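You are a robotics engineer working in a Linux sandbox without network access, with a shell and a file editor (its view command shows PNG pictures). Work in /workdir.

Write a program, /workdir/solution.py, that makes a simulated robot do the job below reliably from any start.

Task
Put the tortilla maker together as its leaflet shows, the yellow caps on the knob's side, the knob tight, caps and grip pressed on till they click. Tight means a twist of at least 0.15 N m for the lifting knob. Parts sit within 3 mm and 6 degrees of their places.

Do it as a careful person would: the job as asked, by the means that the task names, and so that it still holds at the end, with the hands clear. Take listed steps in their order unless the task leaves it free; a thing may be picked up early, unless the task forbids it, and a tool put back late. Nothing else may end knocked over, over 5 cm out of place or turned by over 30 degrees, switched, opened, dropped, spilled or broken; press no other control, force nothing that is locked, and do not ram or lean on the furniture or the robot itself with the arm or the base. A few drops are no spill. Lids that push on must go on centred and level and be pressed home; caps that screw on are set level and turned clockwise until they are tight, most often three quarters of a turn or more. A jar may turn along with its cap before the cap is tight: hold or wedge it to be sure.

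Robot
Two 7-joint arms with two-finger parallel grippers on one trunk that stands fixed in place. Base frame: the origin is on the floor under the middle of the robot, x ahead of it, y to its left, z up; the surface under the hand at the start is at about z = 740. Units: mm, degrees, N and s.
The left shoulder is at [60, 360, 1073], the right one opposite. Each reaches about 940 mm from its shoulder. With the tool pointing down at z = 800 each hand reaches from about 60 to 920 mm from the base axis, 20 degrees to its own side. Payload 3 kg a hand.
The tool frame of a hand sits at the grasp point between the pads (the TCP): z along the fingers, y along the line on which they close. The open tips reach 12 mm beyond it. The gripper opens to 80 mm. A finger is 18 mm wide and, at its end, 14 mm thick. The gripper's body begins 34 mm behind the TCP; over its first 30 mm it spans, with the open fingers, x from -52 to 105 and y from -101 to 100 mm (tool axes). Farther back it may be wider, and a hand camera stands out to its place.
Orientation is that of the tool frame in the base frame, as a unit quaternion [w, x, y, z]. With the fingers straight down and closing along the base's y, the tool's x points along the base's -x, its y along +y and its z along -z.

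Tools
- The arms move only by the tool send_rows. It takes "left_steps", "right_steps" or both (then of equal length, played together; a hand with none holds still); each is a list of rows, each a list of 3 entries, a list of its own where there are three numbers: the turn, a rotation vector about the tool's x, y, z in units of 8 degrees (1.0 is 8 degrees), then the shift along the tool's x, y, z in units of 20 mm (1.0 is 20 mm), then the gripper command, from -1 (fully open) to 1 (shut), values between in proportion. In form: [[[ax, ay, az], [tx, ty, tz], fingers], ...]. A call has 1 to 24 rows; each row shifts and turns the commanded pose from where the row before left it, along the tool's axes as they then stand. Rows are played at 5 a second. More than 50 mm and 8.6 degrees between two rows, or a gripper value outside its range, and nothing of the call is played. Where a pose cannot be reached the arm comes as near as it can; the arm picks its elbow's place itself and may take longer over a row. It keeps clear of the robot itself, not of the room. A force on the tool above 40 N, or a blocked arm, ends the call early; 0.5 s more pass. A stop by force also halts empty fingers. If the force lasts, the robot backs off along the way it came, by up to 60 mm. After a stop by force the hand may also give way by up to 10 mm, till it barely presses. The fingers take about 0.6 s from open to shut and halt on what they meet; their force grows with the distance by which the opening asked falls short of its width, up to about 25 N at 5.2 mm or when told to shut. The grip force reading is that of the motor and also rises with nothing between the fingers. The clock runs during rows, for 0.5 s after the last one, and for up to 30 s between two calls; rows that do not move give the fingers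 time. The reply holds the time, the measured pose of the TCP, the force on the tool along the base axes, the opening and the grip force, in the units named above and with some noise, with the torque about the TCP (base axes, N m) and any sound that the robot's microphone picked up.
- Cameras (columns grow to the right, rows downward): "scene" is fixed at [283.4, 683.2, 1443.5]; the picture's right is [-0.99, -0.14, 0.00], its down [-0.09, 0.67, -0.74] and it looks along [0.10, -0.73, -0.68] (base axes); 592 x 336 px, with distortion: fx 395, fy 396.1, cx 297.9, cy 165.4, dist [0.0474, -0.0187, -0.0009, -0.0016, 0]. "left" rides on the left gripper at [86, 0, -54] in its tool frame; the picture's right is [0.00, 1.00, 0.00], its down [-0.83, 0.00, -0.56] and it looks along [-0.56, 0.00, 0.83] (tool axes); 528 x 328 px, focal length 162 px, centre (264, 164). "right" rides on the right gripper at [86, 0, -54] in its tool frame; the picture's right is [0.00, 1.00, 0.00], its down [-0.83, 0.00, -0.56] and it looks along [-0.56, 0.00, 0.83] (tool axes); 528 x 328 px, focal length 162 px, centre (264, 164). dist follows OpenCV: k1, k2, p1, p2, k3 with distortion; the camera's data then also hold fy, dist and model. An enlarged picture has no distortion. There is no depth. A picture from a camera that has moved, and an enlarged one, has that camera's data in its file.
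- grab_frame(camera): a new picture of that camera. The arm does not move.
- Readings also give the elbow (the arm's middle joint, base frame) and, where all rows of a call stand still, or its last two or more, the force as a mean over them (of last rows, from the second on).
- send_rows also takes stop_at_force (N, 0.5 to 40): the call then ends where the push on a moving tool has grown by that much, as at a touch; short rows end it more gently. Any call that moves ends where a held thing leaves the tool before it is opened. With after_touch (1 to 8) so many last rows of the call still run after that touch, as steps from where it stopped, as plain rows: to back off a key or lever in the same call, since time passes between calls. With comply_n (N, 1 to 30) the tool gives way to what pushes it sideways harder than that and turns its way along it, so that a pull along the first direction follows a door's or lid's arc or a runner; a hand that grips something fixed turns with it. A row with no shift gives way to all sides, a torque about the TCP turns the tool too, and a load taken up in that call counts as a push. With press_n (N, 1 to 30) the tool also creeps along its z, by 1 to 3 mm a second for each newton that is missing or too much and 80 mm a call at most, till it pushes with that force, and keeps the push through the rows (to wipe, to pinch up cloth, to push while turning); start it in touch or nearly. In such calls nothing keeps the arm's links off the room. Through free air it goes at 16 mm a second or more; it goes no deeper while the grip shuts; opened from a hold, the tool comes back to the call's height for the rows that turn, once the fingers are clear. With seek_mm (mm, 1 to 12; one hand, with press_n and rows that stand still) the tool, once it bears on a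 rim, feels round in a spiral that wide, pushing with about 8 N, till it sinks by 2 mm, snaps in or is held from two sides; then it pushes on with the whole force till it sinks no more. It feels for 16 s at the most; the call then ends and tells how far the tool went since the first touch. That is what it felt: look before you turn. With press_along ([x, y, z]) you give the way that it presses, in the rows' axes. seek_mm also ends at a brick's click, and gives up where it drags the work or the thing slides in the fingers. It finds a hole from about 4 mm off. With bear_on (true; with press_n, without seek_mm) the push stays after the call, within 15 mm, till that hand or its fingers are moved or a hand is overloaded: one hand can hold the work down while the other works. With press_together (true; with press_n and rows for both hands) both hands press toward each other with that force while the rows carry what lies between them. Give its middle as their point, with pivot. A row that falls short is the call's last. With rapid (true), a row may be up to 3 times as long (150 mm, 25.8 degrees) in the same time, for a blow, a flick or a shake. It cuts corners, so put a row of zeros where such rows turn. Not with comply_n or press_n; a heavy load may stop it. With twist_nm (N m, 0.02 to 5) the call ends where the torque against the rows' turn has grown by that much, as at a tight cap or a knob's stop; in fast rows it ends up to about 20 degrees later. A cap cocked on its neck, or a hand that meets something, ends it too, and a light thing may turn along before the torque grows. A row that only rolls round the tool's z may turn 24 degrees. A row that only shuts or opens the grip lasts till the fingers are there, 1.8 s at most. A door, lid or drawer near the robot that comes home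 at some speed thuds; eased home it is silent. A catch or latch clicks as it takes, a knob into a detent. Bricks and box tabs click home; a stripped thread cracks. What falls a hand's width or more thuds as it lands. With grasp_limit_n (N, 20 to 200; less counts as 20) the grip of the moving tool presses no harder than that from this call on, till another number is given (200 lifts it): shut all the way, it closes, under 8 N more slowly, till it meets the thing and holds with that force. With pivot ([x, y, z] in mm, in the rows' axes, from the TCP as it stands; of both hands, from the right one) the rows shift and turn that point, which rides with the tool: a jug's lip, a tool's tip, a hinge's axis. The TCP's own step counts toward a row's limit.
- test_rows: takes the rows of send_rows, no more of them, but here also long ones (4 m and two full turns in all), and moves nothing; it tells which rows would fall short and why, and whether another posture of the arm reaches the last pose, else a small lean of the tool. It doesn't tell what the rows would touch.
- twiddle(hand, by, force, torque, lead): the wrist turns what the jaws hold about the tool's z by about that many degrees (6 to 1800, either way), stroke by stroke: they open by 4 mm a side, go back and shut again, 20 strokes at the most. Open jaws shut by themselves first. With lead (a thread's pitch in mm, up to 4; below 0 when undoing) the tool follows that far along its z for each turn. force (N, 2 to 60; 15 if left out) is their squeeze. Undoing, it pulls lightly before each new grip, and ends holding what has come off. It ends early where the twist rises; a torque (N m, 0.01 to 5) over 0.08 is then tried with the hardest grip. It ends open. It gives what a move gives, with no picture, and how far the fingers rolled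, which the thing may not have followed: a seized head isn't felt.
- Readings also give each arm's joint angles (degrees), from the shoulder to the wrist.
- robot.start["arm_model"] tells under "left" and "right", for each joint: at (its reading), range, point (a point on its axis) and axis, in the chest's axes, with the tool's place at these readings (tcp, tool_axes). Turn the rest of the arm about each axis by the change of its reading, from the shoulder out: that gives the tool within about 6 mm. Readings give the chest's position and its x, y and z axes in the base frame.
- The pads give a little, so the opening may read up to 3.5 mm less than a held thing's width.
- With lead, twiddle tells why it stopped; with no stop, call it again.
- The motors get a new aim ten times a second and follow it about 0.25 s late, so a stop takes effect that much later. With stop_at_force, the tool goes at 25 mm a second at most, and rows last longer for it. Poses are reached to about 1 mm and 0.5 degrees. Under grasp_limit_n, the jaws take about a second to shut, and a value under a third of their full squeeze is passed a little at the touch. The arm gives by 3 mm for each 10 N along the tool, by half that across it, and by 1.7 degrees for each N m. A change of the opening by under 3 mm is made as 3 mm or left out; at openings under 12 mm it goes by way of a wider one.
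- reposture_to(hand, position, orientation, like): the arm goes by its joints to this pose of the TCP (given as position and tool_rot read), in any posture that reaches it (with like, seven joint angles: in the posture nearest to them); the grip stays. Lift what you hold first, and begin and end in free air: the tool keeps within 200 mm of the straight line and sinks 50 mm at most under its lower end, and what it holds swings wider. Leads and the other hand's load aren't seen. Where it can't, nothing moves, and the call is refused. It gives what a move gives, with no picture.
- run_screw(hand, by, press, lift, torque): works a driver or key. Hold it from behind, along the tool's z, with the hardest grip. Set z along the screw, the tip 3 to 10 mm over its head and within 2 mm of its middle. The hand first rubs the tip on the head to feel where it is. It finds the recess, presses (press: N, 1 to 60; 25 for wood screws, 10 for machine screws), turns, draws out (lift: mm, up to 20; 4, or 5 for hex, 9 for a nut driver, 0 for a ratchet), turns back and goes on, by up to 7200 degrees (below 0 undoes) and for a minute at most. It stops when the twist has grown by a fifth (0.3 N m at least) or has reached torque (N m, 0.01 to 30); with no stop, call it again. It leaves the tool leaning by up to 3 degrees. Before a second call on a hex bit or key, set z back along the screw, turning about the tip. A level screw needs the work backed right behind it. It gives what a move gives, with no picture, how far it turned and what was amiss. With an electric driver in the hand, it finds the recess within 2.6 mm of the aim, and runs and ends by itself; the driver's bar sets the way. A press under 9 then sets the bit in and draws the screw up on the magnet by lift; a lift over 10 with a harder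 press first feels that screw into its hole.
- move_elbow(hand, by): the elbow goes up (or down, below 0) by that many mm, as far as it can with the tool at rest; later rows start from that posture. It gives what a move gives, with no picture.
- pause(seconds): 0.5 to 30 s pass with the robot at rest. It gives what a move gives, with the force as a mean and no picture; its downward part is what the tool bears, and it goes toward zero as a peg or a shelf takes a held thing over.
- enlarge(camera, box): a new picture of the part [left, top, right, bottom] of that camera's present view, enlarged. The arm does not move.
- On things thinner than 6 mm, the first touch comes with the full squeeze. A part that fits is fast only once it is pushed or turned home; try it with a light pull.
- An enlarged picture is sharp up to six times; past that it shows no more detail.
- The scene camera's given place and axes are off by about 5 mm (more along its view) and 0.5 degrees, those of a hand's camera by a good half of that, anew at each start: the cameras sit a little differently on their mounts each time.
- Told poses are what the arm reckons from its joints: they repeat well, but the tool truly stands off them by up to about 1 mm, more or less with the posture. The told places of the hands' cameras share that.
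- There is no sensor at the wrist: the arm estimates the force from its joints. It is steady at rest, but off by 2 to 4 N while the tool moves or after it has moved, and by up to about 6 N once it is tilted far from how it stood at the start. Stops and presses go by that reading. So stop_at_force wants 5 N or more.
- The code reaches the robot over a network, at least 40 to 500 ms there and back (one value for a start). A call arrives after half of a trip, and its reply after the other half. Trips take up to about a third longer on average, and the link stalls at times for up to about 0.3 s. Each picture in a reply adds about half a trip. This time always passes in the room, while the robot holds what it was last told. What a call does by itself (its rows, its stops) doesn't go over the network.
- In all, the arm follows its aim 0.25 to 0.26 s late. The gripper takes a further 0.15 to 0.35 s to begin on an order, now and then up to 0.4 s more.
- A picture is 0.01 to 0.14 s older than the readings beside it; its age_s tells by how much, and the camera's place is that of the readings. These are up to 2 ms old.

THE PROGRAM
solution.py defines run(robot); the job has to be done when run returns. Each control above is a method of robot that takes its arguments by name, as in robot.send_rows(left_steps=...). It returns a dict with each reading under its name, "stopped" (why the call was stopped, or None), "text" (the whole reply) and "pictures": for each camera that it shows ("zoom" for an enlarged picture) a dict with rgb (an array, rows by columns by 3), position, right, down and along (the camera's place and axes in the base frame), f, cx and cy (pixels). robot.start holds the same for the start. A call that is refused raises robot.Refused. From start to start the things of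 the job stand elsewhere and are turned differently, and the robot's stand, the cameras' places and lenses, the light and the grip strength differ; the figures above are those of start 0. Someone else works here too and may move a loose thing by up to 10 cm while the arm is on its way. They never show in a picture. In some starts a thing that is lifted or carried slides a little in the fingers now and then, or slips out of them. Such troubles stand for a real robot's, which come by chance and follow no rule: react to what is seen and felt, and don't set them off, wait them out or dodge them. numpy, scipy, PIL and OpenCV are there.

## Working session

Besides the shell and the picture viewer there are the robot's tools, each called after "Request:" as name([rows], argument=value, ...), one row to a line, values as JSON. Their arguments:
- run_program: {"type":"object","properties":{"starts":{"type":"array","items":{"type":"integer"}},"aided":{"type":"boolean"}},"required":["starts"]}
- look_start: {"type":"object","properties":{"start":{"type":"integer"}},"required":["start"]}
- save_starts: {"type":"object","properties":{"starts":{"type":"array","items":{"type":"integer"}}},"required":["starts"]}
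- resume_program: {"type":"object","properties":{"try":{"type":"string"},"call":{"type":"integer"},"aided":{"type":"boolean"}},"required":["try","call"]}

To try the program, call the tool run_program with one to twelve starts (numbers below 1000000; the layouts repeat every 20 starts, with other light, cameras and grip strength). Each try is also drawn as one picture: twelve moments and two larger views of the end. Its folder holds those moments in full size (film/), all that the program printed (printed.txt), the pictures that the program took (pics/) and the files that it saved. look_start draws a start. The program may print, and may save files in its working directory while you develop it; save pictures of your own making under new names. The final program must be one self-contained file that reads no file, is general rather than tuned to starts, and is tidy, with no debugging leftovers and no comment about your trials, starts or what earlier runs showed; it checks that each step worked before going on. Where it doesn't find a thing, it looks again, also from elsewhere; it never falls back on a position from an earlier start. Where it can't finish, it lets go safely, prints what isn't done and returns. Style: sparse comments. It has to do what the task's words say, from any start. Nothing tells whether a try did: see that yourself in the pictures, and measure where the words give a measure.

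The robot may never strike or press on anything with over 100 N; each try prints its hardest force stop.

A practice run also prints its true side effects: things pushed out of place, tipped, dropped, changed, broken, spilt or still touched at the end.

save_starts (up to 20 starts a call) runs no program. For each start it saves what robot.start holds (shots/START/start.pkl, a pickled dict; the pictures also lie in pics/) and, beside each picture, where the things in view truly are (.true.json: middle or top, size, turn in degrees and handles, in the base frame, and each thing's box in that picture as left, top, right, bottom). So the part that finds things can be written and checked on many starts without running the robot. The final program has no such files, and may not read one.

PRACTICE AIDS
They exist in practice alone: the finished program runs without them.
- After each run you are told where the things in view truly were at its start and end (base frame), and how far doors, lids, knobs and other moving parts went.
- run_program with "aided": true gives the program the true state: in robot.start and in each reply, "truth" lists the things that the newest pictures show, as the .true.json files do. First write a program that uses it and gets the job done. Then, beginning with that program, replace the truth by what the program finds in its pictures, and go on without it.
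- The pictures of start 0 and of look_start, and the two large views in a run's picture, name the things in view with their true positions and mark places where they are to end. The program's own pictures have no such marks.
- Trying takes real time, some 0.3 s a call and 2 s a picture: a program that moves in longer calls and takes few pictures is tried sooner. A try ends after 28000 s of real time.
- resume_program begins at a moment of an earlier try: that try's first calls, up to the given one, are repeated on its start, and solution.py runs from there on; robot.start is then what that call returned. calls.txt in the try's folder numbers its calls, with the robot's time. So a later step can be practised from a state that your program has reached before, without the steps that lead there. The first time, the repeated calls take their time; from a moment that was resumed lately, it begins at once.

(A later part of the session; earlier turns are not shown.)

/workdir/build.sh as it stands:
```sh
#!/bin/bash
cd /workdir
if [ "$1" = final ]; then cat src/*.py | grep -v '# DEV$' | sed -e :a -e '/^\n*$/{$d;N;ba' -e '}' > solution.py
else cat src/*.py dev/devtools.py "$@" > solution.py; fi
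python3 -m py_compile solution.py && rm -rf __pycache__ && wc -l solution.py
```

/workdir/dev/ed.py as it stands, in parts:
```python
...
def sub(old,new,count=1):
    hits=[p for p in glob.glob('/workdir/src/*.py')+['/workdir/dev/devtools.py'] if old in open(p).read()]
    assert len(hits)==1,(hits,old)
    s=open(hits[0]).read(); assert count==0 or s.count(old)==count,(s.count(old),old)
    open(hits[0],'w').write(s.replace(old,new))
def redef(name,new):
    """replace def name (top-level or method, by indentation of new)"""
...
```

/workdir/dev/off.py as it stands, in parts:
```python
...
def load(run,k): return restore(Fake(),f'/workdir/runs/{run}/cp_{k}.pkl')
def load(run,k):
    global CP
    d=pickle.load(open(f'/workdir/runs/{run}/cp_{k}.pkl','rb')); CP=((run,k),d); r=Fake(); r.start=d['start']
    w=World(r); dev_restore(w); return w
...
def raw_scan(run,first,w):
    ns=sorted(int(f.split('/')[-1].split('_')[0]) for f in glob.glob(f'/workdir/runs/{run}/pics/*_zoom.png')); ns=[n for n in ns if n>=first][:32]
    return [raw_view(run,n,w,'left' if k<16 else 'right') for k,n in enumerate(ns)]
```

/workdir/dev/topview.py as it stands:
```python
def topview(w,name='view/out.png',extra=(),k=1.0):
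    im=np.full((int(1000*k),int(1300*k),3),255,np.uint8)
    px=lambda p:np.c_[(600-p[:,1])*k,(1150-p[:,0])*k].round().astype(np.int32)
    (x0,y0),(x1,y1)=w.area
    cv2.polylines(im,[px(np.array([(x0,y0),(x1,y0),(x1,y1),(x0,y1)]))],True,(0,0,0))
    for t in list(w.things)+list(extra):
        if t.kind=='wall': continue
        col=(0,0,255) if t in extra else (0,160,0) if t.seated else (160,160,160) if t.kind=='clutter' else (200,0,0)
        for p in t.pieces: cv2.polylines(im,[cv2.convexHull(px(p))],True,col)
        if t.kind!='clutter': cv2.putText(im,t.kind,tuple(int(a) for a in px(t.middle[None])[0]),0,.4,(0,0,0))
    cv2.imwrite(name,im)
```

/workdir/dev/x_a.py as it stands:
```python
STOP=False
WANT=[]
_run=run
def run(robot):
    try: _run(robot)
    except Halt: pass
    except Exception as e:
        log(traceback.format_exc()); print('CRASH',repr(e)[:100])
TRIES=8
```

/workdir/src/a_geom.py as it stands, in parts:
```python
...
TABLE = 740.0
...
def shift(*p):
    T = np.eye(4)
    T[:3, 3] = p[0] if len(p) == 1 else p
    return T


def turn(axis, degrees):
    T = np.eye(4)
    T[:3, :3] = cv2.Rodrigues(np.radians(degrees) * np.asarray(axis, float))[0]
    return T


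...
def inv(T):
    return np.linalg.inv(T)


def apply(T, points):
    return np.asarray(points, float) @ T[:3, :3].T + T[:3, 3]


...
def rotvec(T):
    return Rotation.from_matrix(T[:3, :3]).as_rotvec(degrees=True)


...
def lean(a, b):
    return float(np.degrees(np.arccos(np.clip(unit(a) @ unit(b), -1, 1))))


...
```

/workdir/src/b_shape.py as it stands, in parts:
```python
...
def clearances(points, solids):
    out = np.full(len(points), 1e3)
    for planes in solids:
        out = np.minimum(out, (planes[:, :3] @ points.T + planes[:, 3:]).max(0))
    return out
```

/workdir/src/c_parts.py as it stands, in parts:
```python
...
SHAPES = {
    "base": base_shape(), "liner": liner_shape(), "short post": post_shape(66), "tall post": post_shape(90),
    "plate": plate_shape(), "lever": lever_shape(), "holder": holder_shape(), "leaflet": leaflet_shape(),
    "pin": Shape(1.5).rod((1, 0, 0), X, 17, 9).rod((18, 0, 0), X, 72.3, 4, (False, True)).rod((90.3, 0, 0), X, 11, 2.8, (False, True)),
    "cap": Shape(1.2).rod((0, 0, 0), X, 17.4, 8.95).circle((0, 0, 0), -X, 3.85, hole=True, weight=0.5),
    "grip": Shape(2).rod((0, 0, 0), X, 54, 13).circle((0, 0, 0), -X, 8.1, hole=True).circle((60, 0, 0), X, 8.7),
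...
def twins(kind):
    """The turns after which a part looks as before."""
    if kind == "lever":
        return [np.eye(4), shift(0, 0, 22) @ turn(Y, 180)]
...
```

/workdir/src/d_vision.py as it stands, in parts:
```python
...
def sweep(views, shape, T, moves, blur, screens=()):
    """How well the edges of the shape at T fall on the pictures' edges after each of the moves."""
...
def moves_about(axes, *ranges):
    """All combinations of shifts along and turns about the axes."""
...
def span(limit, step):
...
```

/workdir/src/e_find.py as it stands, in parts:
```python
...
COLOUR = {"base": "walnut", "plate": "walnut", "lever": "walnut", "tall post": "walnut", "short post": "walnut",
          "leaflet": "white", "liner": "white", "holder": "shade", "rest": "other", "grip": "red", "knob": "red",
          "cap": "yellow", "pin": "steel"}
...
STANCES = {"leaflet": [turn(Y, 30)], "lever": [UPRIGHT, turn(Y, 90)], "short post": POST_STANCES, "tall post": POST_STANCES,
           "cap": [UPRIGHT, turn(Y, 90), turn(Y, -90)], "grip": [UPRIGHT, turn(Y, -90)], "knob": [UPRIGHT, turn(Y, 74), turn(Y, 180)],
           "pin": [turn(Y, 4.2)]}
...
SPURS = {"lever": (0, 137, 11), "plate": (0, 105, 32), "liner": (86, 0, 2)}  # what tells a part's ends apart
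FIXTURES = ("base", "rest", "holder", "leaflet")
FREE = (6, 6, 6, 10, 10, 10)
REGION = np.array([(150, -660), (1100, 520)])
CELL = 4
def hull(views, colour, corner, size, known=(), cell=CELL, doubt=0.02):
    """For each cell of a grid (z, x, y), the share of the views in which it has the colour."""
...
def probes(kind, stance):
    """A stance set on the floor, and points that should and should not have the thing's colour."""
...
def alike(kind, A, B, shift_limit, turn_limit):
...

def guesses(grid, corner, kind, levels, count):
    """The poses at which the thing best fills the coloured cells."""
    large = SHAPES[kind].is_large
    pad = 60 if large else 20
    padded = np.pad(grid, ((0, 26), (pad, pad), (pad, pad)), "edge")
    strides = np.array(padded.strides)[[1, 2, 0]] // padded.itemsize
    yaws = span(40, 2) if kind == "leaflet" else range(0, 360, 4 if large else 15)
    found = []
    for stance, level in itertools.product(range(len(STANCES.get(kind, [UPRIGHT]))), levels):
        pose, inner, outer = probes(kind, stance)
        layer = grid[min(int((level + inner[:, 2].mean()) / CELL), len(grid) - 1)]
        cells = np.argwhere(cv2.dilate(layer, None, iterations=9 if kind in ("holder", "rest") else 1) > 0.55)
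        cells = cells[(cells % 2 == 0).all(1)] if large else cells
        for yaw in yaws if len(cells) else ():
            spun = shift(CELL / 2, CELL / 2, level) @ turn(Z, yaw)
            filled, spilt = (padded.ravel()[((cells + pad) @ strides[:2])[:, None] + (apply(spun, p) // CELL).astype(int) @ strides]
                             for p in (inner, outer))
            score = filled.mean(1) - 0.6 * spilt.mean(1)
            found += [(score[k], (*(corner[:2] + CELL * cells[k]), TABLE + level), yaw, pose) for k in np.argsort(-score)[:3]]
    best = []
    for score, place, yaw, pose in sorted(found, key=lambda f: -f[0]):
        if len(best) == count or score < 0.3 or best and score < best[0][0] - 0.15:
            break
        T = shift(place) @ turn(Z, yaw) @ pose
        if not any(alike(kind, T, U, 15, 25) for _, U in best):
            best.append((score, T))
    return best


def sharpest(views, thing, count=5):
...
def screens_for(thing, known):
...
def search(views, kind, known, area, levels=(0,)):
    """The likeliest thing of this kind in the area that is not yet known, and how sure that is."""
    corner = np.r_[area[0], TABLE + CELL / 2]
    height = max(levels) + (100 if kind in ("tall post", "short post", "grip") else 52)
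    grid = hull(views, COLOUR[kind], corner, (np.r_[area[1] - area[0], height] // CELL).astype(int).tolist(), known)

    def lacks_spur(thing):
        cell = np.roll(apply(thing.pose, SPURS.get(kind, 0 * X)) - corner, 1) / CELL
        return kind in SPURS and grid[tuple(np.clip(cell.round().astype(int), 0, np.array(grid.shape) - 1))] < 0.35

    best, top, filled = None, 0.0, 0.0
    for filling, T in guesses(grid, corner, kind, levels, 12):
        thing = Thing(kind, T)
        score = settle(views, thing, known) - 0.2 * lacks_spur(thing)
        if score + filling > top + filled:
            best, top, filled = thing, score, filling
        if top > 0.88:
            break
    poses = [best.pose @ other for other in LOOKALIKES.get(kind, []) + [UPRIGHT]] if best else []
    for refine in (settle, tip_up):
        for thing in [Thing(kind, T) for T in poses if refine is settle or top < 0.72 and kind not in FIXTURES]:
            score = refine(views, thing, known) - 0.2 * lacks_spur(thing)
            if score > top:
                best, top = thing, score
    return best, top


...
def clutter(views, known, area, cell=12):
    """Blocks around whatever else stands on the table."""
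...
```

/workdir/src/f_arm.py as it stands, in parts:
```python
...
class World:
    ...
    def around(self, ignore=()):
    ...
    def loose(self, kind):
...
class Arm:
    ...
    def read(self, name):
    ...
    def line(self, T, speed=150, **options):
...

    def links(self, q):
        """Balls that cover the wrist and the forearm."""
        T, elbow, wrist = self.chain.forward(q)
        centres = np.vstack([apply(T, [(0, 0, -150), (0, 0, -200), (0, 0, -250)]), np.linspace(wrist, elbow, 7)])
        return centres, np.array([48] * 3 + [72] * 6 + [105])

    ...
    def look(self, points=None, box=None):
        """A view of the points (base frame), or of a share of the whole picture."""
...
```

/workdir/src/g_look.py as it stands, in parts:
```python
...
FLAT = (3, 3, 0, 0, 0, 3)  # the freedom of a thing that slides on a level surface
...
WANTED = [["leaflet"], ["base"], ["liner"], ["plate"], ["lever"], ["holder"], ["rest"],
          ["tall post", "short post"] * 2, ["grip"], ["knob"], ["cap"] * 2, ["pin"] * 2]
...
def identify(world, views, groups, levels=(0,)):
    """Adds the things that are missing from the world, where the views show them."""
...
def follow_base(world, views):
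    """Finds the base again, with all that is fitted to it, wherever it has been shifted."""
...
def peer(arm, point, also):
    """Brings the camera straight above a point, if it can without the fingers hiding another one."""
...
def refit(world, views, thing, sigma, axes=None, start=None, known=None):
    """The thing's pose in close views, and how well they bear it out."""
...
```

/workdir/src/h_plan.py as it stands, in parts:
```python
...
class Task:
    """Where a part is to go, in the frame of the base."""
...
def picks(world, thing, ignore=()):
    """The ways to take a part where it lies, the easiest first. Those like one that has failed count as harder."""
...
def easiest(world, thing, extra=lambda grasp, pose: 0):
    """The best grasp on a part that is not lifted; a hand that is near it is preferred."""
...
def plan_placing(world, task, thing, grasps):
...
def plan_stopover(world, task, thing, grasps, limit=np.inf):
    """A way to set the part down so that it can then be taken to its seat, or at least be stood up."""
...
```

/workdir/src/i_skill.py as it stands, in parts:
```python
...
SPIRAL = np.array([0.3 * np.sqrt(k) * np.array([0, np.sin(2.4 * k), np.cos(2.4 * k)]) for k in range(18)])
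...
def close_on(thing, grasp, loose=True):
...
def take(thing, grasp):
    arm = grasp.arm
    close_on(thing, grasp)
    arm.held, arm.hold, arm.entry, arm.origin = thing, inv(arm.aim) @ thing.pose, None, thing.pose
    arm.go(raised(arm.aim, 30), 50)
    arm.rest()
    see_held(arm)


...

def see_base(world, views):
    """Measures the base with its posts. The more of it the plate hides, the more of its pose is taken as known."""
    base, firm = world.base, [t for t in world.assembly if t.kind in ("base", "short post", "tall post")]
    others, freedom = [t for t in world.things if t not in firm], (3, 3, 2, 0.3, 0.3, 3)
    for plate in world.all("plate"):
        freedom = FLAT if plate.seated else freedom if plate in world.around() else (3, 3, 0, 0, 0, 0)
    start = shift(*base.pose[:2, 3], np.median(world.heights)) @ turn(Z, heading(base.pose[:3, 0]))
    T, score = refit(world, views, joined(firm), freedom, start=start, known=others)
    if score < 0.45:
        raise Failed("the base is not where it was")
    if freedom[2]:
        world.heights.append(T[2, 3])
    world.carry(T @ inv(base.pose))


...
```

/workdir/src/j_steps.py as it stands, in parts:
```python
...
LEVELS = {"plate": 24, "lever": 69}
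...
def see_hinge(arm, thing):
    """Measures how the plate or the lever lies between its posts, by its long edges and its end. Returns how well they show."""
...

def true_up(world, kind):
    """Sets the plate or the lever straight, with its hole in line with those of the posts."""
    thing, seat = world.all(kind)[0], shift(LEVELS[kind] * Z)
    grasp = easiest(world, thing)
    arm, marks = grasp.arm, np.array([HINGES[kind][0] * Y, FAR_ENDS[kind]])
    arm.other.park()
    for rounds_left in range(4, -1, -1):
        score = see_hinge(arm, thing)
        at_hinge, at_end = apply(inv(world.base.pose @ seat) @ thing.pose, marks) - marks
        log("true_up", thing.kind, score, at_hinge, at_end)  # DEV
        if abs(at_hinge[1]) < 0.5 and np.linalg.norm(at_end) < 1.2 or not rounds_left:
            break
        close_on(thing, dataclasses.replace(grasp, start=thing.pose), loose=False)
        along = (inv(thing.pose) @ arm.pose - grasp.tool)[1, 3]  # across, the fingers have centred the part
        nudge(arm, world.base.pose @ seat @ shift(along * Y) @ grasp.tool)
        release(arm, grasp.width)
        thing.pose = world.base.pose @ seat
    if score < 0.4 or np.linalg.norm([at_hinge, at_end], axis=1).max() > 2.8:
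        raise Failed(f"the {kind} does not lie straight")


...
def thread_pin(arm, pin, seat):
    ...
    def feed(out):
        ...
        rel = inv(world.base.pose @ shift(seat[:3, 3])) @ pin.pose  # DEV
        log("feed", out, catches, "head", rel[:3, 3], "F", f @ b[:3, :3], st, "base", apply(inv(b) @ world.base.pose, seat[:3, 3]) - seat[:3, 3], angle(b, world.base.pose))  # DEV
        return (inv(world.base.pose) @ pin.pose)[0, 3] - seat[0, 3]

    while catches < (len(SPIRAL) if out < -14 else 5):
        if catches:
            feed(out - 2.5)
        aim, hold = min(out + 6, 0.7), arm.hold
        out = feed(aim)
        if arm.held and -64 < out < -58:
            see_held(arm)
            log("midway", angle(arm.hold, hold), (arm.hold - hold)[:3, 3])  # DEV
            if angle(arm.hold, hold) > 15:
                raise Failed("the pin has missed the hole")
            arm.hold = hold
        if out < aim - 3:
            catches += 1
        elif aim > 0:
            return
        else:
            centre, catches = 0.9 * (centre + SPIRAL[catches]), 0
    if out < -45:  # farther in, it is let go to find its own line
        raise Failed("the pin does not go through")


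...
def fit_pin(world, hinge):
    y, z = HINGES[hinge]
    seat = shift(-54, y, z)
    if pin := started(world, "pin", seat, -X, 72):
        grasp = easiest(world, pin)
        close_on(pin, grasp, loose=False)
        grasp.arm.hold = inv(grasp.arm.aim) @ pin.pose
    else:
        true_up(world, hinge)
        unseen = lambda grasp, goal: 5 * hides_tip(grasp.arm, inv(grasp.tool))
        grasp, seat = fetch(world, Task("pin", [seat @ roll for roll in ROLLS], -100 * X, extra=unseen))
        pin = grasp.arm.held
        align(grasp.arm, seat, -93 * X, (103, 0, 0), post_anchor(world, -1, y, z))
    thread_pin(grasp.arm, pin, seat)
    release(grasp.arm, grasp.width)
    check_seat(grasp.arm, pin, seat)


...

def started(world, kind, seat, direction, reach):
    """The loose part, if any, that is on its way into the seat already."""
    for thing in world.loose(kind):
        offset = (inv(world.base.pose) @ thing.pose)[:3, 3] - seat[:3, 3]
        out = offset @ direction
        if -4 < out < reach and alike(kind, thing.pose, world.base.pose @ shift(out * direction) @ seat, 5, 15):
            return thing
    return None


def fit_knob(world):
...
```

View /workdir/view/out.png

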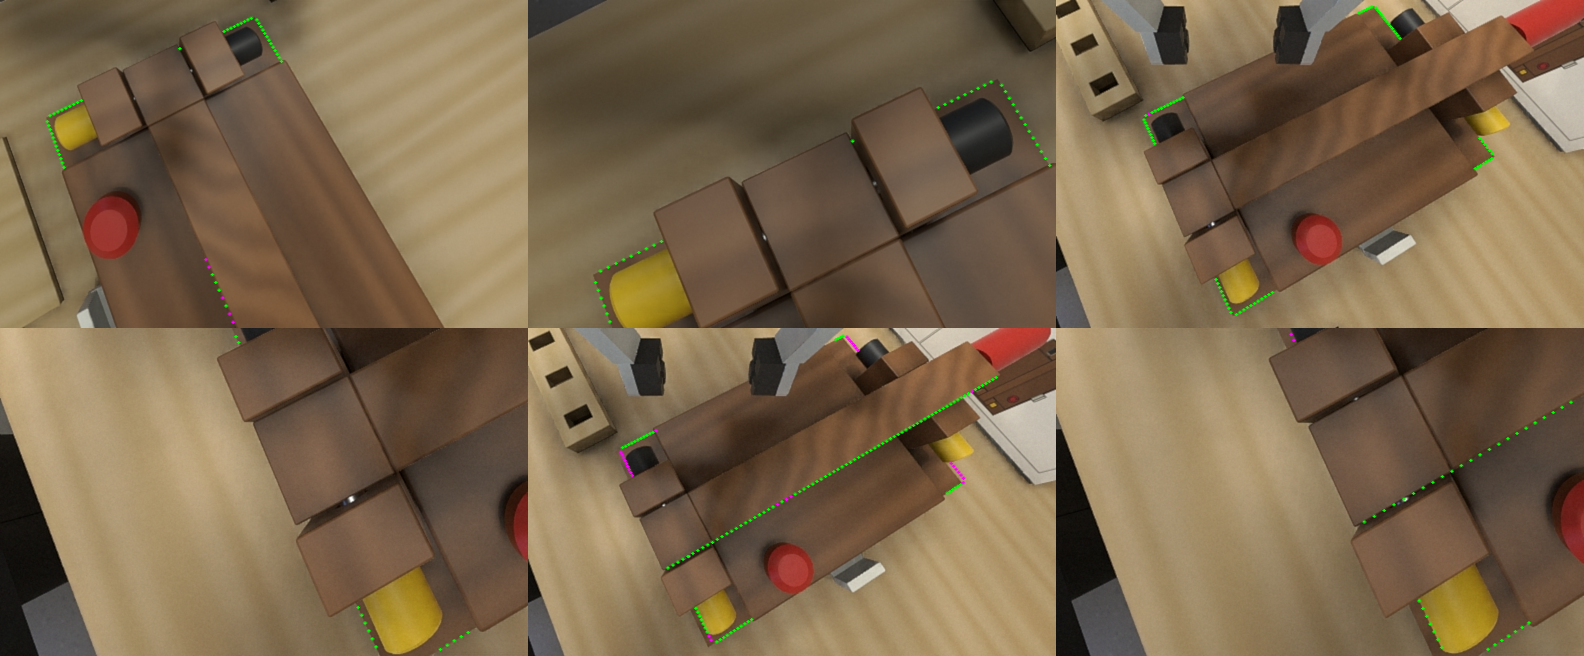

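```bash
cd /workdir && cat dev/ed.py && cat > /tmp/e.py <<'E'
from ed import *
# search on things of the same colour
sub('''FIXTURES = ("base", "rest", "holder", "leaflet")
''','''FIXTURES = ("base", "rest", "holder", "leaflet")
DECKS = {"base": 24, "plate": 20}  # the heights of the broad faces on which a post may come to lie
''')
sub('def guesses(grid, corner, kind, levels, count):','''def shortlist(kind, found):
    """The best of these scored poses, without near repeats."""
    best = []
    for score, T in sorted(found, key=lambda f: -f[0]):
        if len(best) == 12 or score < 0.3 or best and score < best[0][0] - 0.15:
            break
        if not any(alike(kind, T, U, 15, 25) for _, U in best):
            best.append((score, T))
    return best


def guesses(grid, corner, kind, levels):''')
sub('''            found += [(score[k], (*(corner[:2] + CELL * cells[k]), TABLE + level), yaw, pose) for k in np.argsort(-score)[:3]]
    best = []
    for score, place, yaw, pose in sorted(found, key=lambda f: -f[0]):
        if len(best) == count or score < 0.3 or best and score < best[0][0] - 0.15:
            break
        T = shift(place) @ turn(Z, yaw) @ pose
        if not any(alike(kind, T, U, 15, 25) for _, U in best):
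            best.append((score, T))
    return best
''','''            T = shift(*corner[:2], TABLE + level) @ turn(Z, yaw) @ pose
            found += [(score[k], shift(*(CELL * cells[k]), 0) @ T) for k in np.argsort(-score)[:3]]
    return shortlist(kind, found)


def guesses_on(host, views, kind, known):
    """The poses on top of a thing of its own colour at which the part's edges show best."""
    corner, close, found = host.middle - (200, 200, 0), sharpest(views, host, 4), []
    grid = hull(views, COLOUR[kind], corner, (100, 100, 30))
    cells = np.argwhere(grid > 0.5)
    grid[tuple(cells[clearances(corner + CELL * cells[:, [1, 2, 0]], screens_for(host, known) + host.solids) < -2].T)] = 0
    moves = moves_about(host.pose, *(span(half, 3) for half in host.shape.hi[:2]), 0, 0, 0, 0)
    for stance, yaw in itertools.product(range(len(STANCES[kind])), range(0, 360, 15)):
        pose, inner, _ = probes(kind, stance)
        T = host.pose @ shift(DECKS[host.kind] * Z) @ turn(Z, yaw)
        x, y, z = ((apply(T, inner[:40]) + moves[:, None, :3, 3] - corner) / CELL).round().astype(int).clip(0, (99, 99, 29)).T
        if len(coloured := moves[grid[z, x, y].mean(0) > 0.78]):
            score = 1.5 * sweep(close, SHAPES[kind], T @ pose, coloured, 1.2)
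            found += [(score[k], coloured[k] @ T @ pose) for k in np.argsort(-score)[:2]]
    return shortlist(kind, found)
''')
sub('''    best, top, filled = None, 0.0, 0.0
    for filling, T in guesses(grid, corner, kind, levels, 12):''','''    hosts = [t for t in known if t.kind in DECKS and "post" in kind and any(levels)]
    best, top, filled = None, 0.0, 0.0
    for filling, T in sum((guesses_on(host, views, kind, known) for host in hosts), guesses(grid, corner, kind, levels)):''')

# base alone
sub('''def see_base(world, views):
    """Measures the base with its posts. The more of it the plate hides, the more of its pose is taken as known."""
    base, firm = world.base, [t for t in world.assembly if t.kind in ("base", "short post", "tall post")]''',
'''def see_base(world, views, kinds=("base", "short post", "tall post")):
    """Measures the base with its posts. The more of it the plate hides, the more of its pose is taken as known."""
    base, firm = world.base, [t for t in world.assembly if t.kind in kinds]''')
sub('''def true_up(world, kind):
    """Sets the plate or the lever straight, with its hole in line with those of the posts."""''','''def see_lie(arm, thing):
    """Measures how the plate or the lever lies on the base itself, whose posts may lean. Returns how well it shows."""
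    world = arm.world
    peer(arm, apply(world.base.pose, 125 * Z), apply(world.base.pose, 125 * Y))
    views = [arm.look(apply(world.base.pose, [(x, y, z) for x in (-85, 85) for y in (0, end) for z in (24, 60)])) for end in (-125, 125)]
    see_base(world, views, ["base"])
    starts = [world.base.pose @ shift(0, 0, LEVELS[thing.kind]) @ turn(Z, yaw) for yaw in (0, -1, 1)]
    thing.pose, score = max((refit(world, views, thing, FLAT, start=start) for start in starts), key=lambda r: r[1])
    return score


def true_up(world, kind, see=see_lie):
    """Sets the plate or the lever straight, with its hole on the hinge's line."""''')
sub('''    for rounds_left in range(4, -1, -1):
        score = see_hinge(arm, thing)''','''    for limit in (1, 1, 1, 1.25, 1.6, np.inf):
        score = see(arm, thing)''')
sub('if abs(at_hinge[1]) < 0.5 and np.linalg.norm(at_end) < 1.2 or not rounds_left:','if abs(at_hinge[1]) < 0.5 * limit and np.linalg.norm(at_end) < 1.2 * limit:')

# pin
sub('        out = feed(aim)\n','        out = max(out, feed(aim))\n')
sub('''            centre, catches = 0.9 * (centre + SPIRAL[catches]), 0''','''            centre, catches = np.clip(0.9 * (centre + SPIRAL[catches]), -1.5, 1.5), 0''')
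sub('''        if arm.held and -64 < out < -58:''','''        if -64 < out < -58 and not catches:''')
sub('''    if pin := started(world, "pin", seat, -X, 72):
        grasp = easiest(world, pin)
        close_on(pin, grasp, loose=False)
        grasp.arm.hold = inv(grasp.arm.aim) @ pin.pose
    else:
        true_up(world, hinge)
''','''    true_up(world, hinge, see_hinge)
    if pin := started(world, "pin", seat, -X, 72):
        grasp = easiest(world, pin)
        close_on(pin, grasp, loose=False)
        seat[:3, :3] = (inv(world.base.pose) @ pin.pose)[:3, :3]
        grasp.arm.bear(pin, world.base.pose @ shift(-100 * X) @ seat @ grasp.tool)
    else:
''')
redef('started','''def started(world, kind, seat, direction, reach):
    """The loose part, if any, that is on its way into the seat already. It is taken to be in line with that seat."""
    for thing in world.loose(kind):
        out = (inv(world.base.pose) @ thing.pose - seat)[:3, 3] @ direction
        in_line = world.base.pose @ shift(max(out, 0) * direction) @ seat
        if out < reach and alike(kind, thing.pose, in_line, 9, 15):
            thing.pose = in_line
            return thing
    return None
''')
sub('''    arm.held, arm.hold, arm.entry, arm.origin = thing, inv(arm.aim) @ thing.pose, None, thing.pose
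''','''    arm.bear(thing)
''')
sub('''    def links(self, q):''','''    def bear(self, thing, entry=None):
        """Notes that the thing now moves with the hand. entry is the hand's pose at which it is clear of the work."""
        self.held, self.hold, self.entry, self.origin = thing, inv(self.aim) @ thing.pose, entry, thing.pose

    def links(self, q):''')
E
PYTHONPATH=dev python3 /tmp/e.py && ./build.sh dev/x_a.py && cat > /tmp/t.py <<'E'
exec(open('dev/off.py').read())
w=load('048_start216',3)
w.things=[t for t in w.things if t.kind!='clutter' and (t.kind!='short post' or t.seated)]
views=raw_scan('047_start216',264,w)
follow_base(w,views)
t=time.time(); identify(w,views,WANTED); identify(w,views,WANTED,(6,22,44,64)); print(time.time()-t)
w.things += clutter(views, w.around(), w.area)
th=w.loose('short post')[0]
g=picks(w,th); print(len(g),[(a.arm.side,round(a.cost,1),rotvec(a.tool).round()) for a in g[:5]])
task=Task('short post',[shift(26,103,8)@tw for tw in twins('short post')],36*Z,(0,0,18))
p=plan_placing(w,task,th,g); print(p and p.cost); p=plan_stopover(w,task,th,g); print(p and (p.cost,p.goal[:3,3]))
E
python3 /tmp/t.py
```

```text
import glob,re
def sub(old,new,count=1):
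    hits=[p for p in glob.glob('/workdir/src/*.py')+['/workdir/dev/devtools.py'] if old in open(p).read()]
    assert len(hits)==1,(hits,old)
    s=open(hits[0]).read(); assert count==0 or s.count(old)==count,(s.count(old),old)
    open(hits[0],'w').write(s.replace(old,new))
def redef(name,new):
    """replace def name (top-level or method, by indentation of new)"""
    ind=re.match(r' *',new.lstrip('\n')).group() if new.strip() else ('    ' if name.startswith('.') else '')
    name=name.lstrip('.')
    pat=re.compile(r'^'+ind+r'def '+name+r'\(.*\n(?:(?:'+ind+r' .*)?\n)*',re.M)
    hits=[p for p in glob.glob('/workdir/src/*.py') if pat.search(open(p).read())]
    assert len(hits)==1,(hits,name)
    s=open(hits[0]).read(); assert len(pat.findall(s))==1,name
    open(hits[0],'w').write(pat.sub(lambda m:(new.strip('\n')+m.group()[len(m.group().rstrip('\n')):]) if new.strip() else '',s))
2428 solution.py
follow_base 0.8183373984026682 2.0043884540551877 0.05241689224998326
found ['short post'] short post [ 890.17 -218.03  775.43] 0.1803584520626805
found ['short post'] short post [738.2  -24.65 773.14] 0.7135991512995804
49.12388777732849
4 [('left', np.float64(9.1), array([  0., 105.,   0.])), ('left', np.float64(9.1), array([143.,  -0., 110.])), ('left', np.float64(10.3), array([  0., 105.,   0.])), ('left', np.float64(10.3), array([143.,  -0., 110.]))]
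None
(np.float64(53.51062539813195), array([596.79, 259.  , 750.  ]))
```

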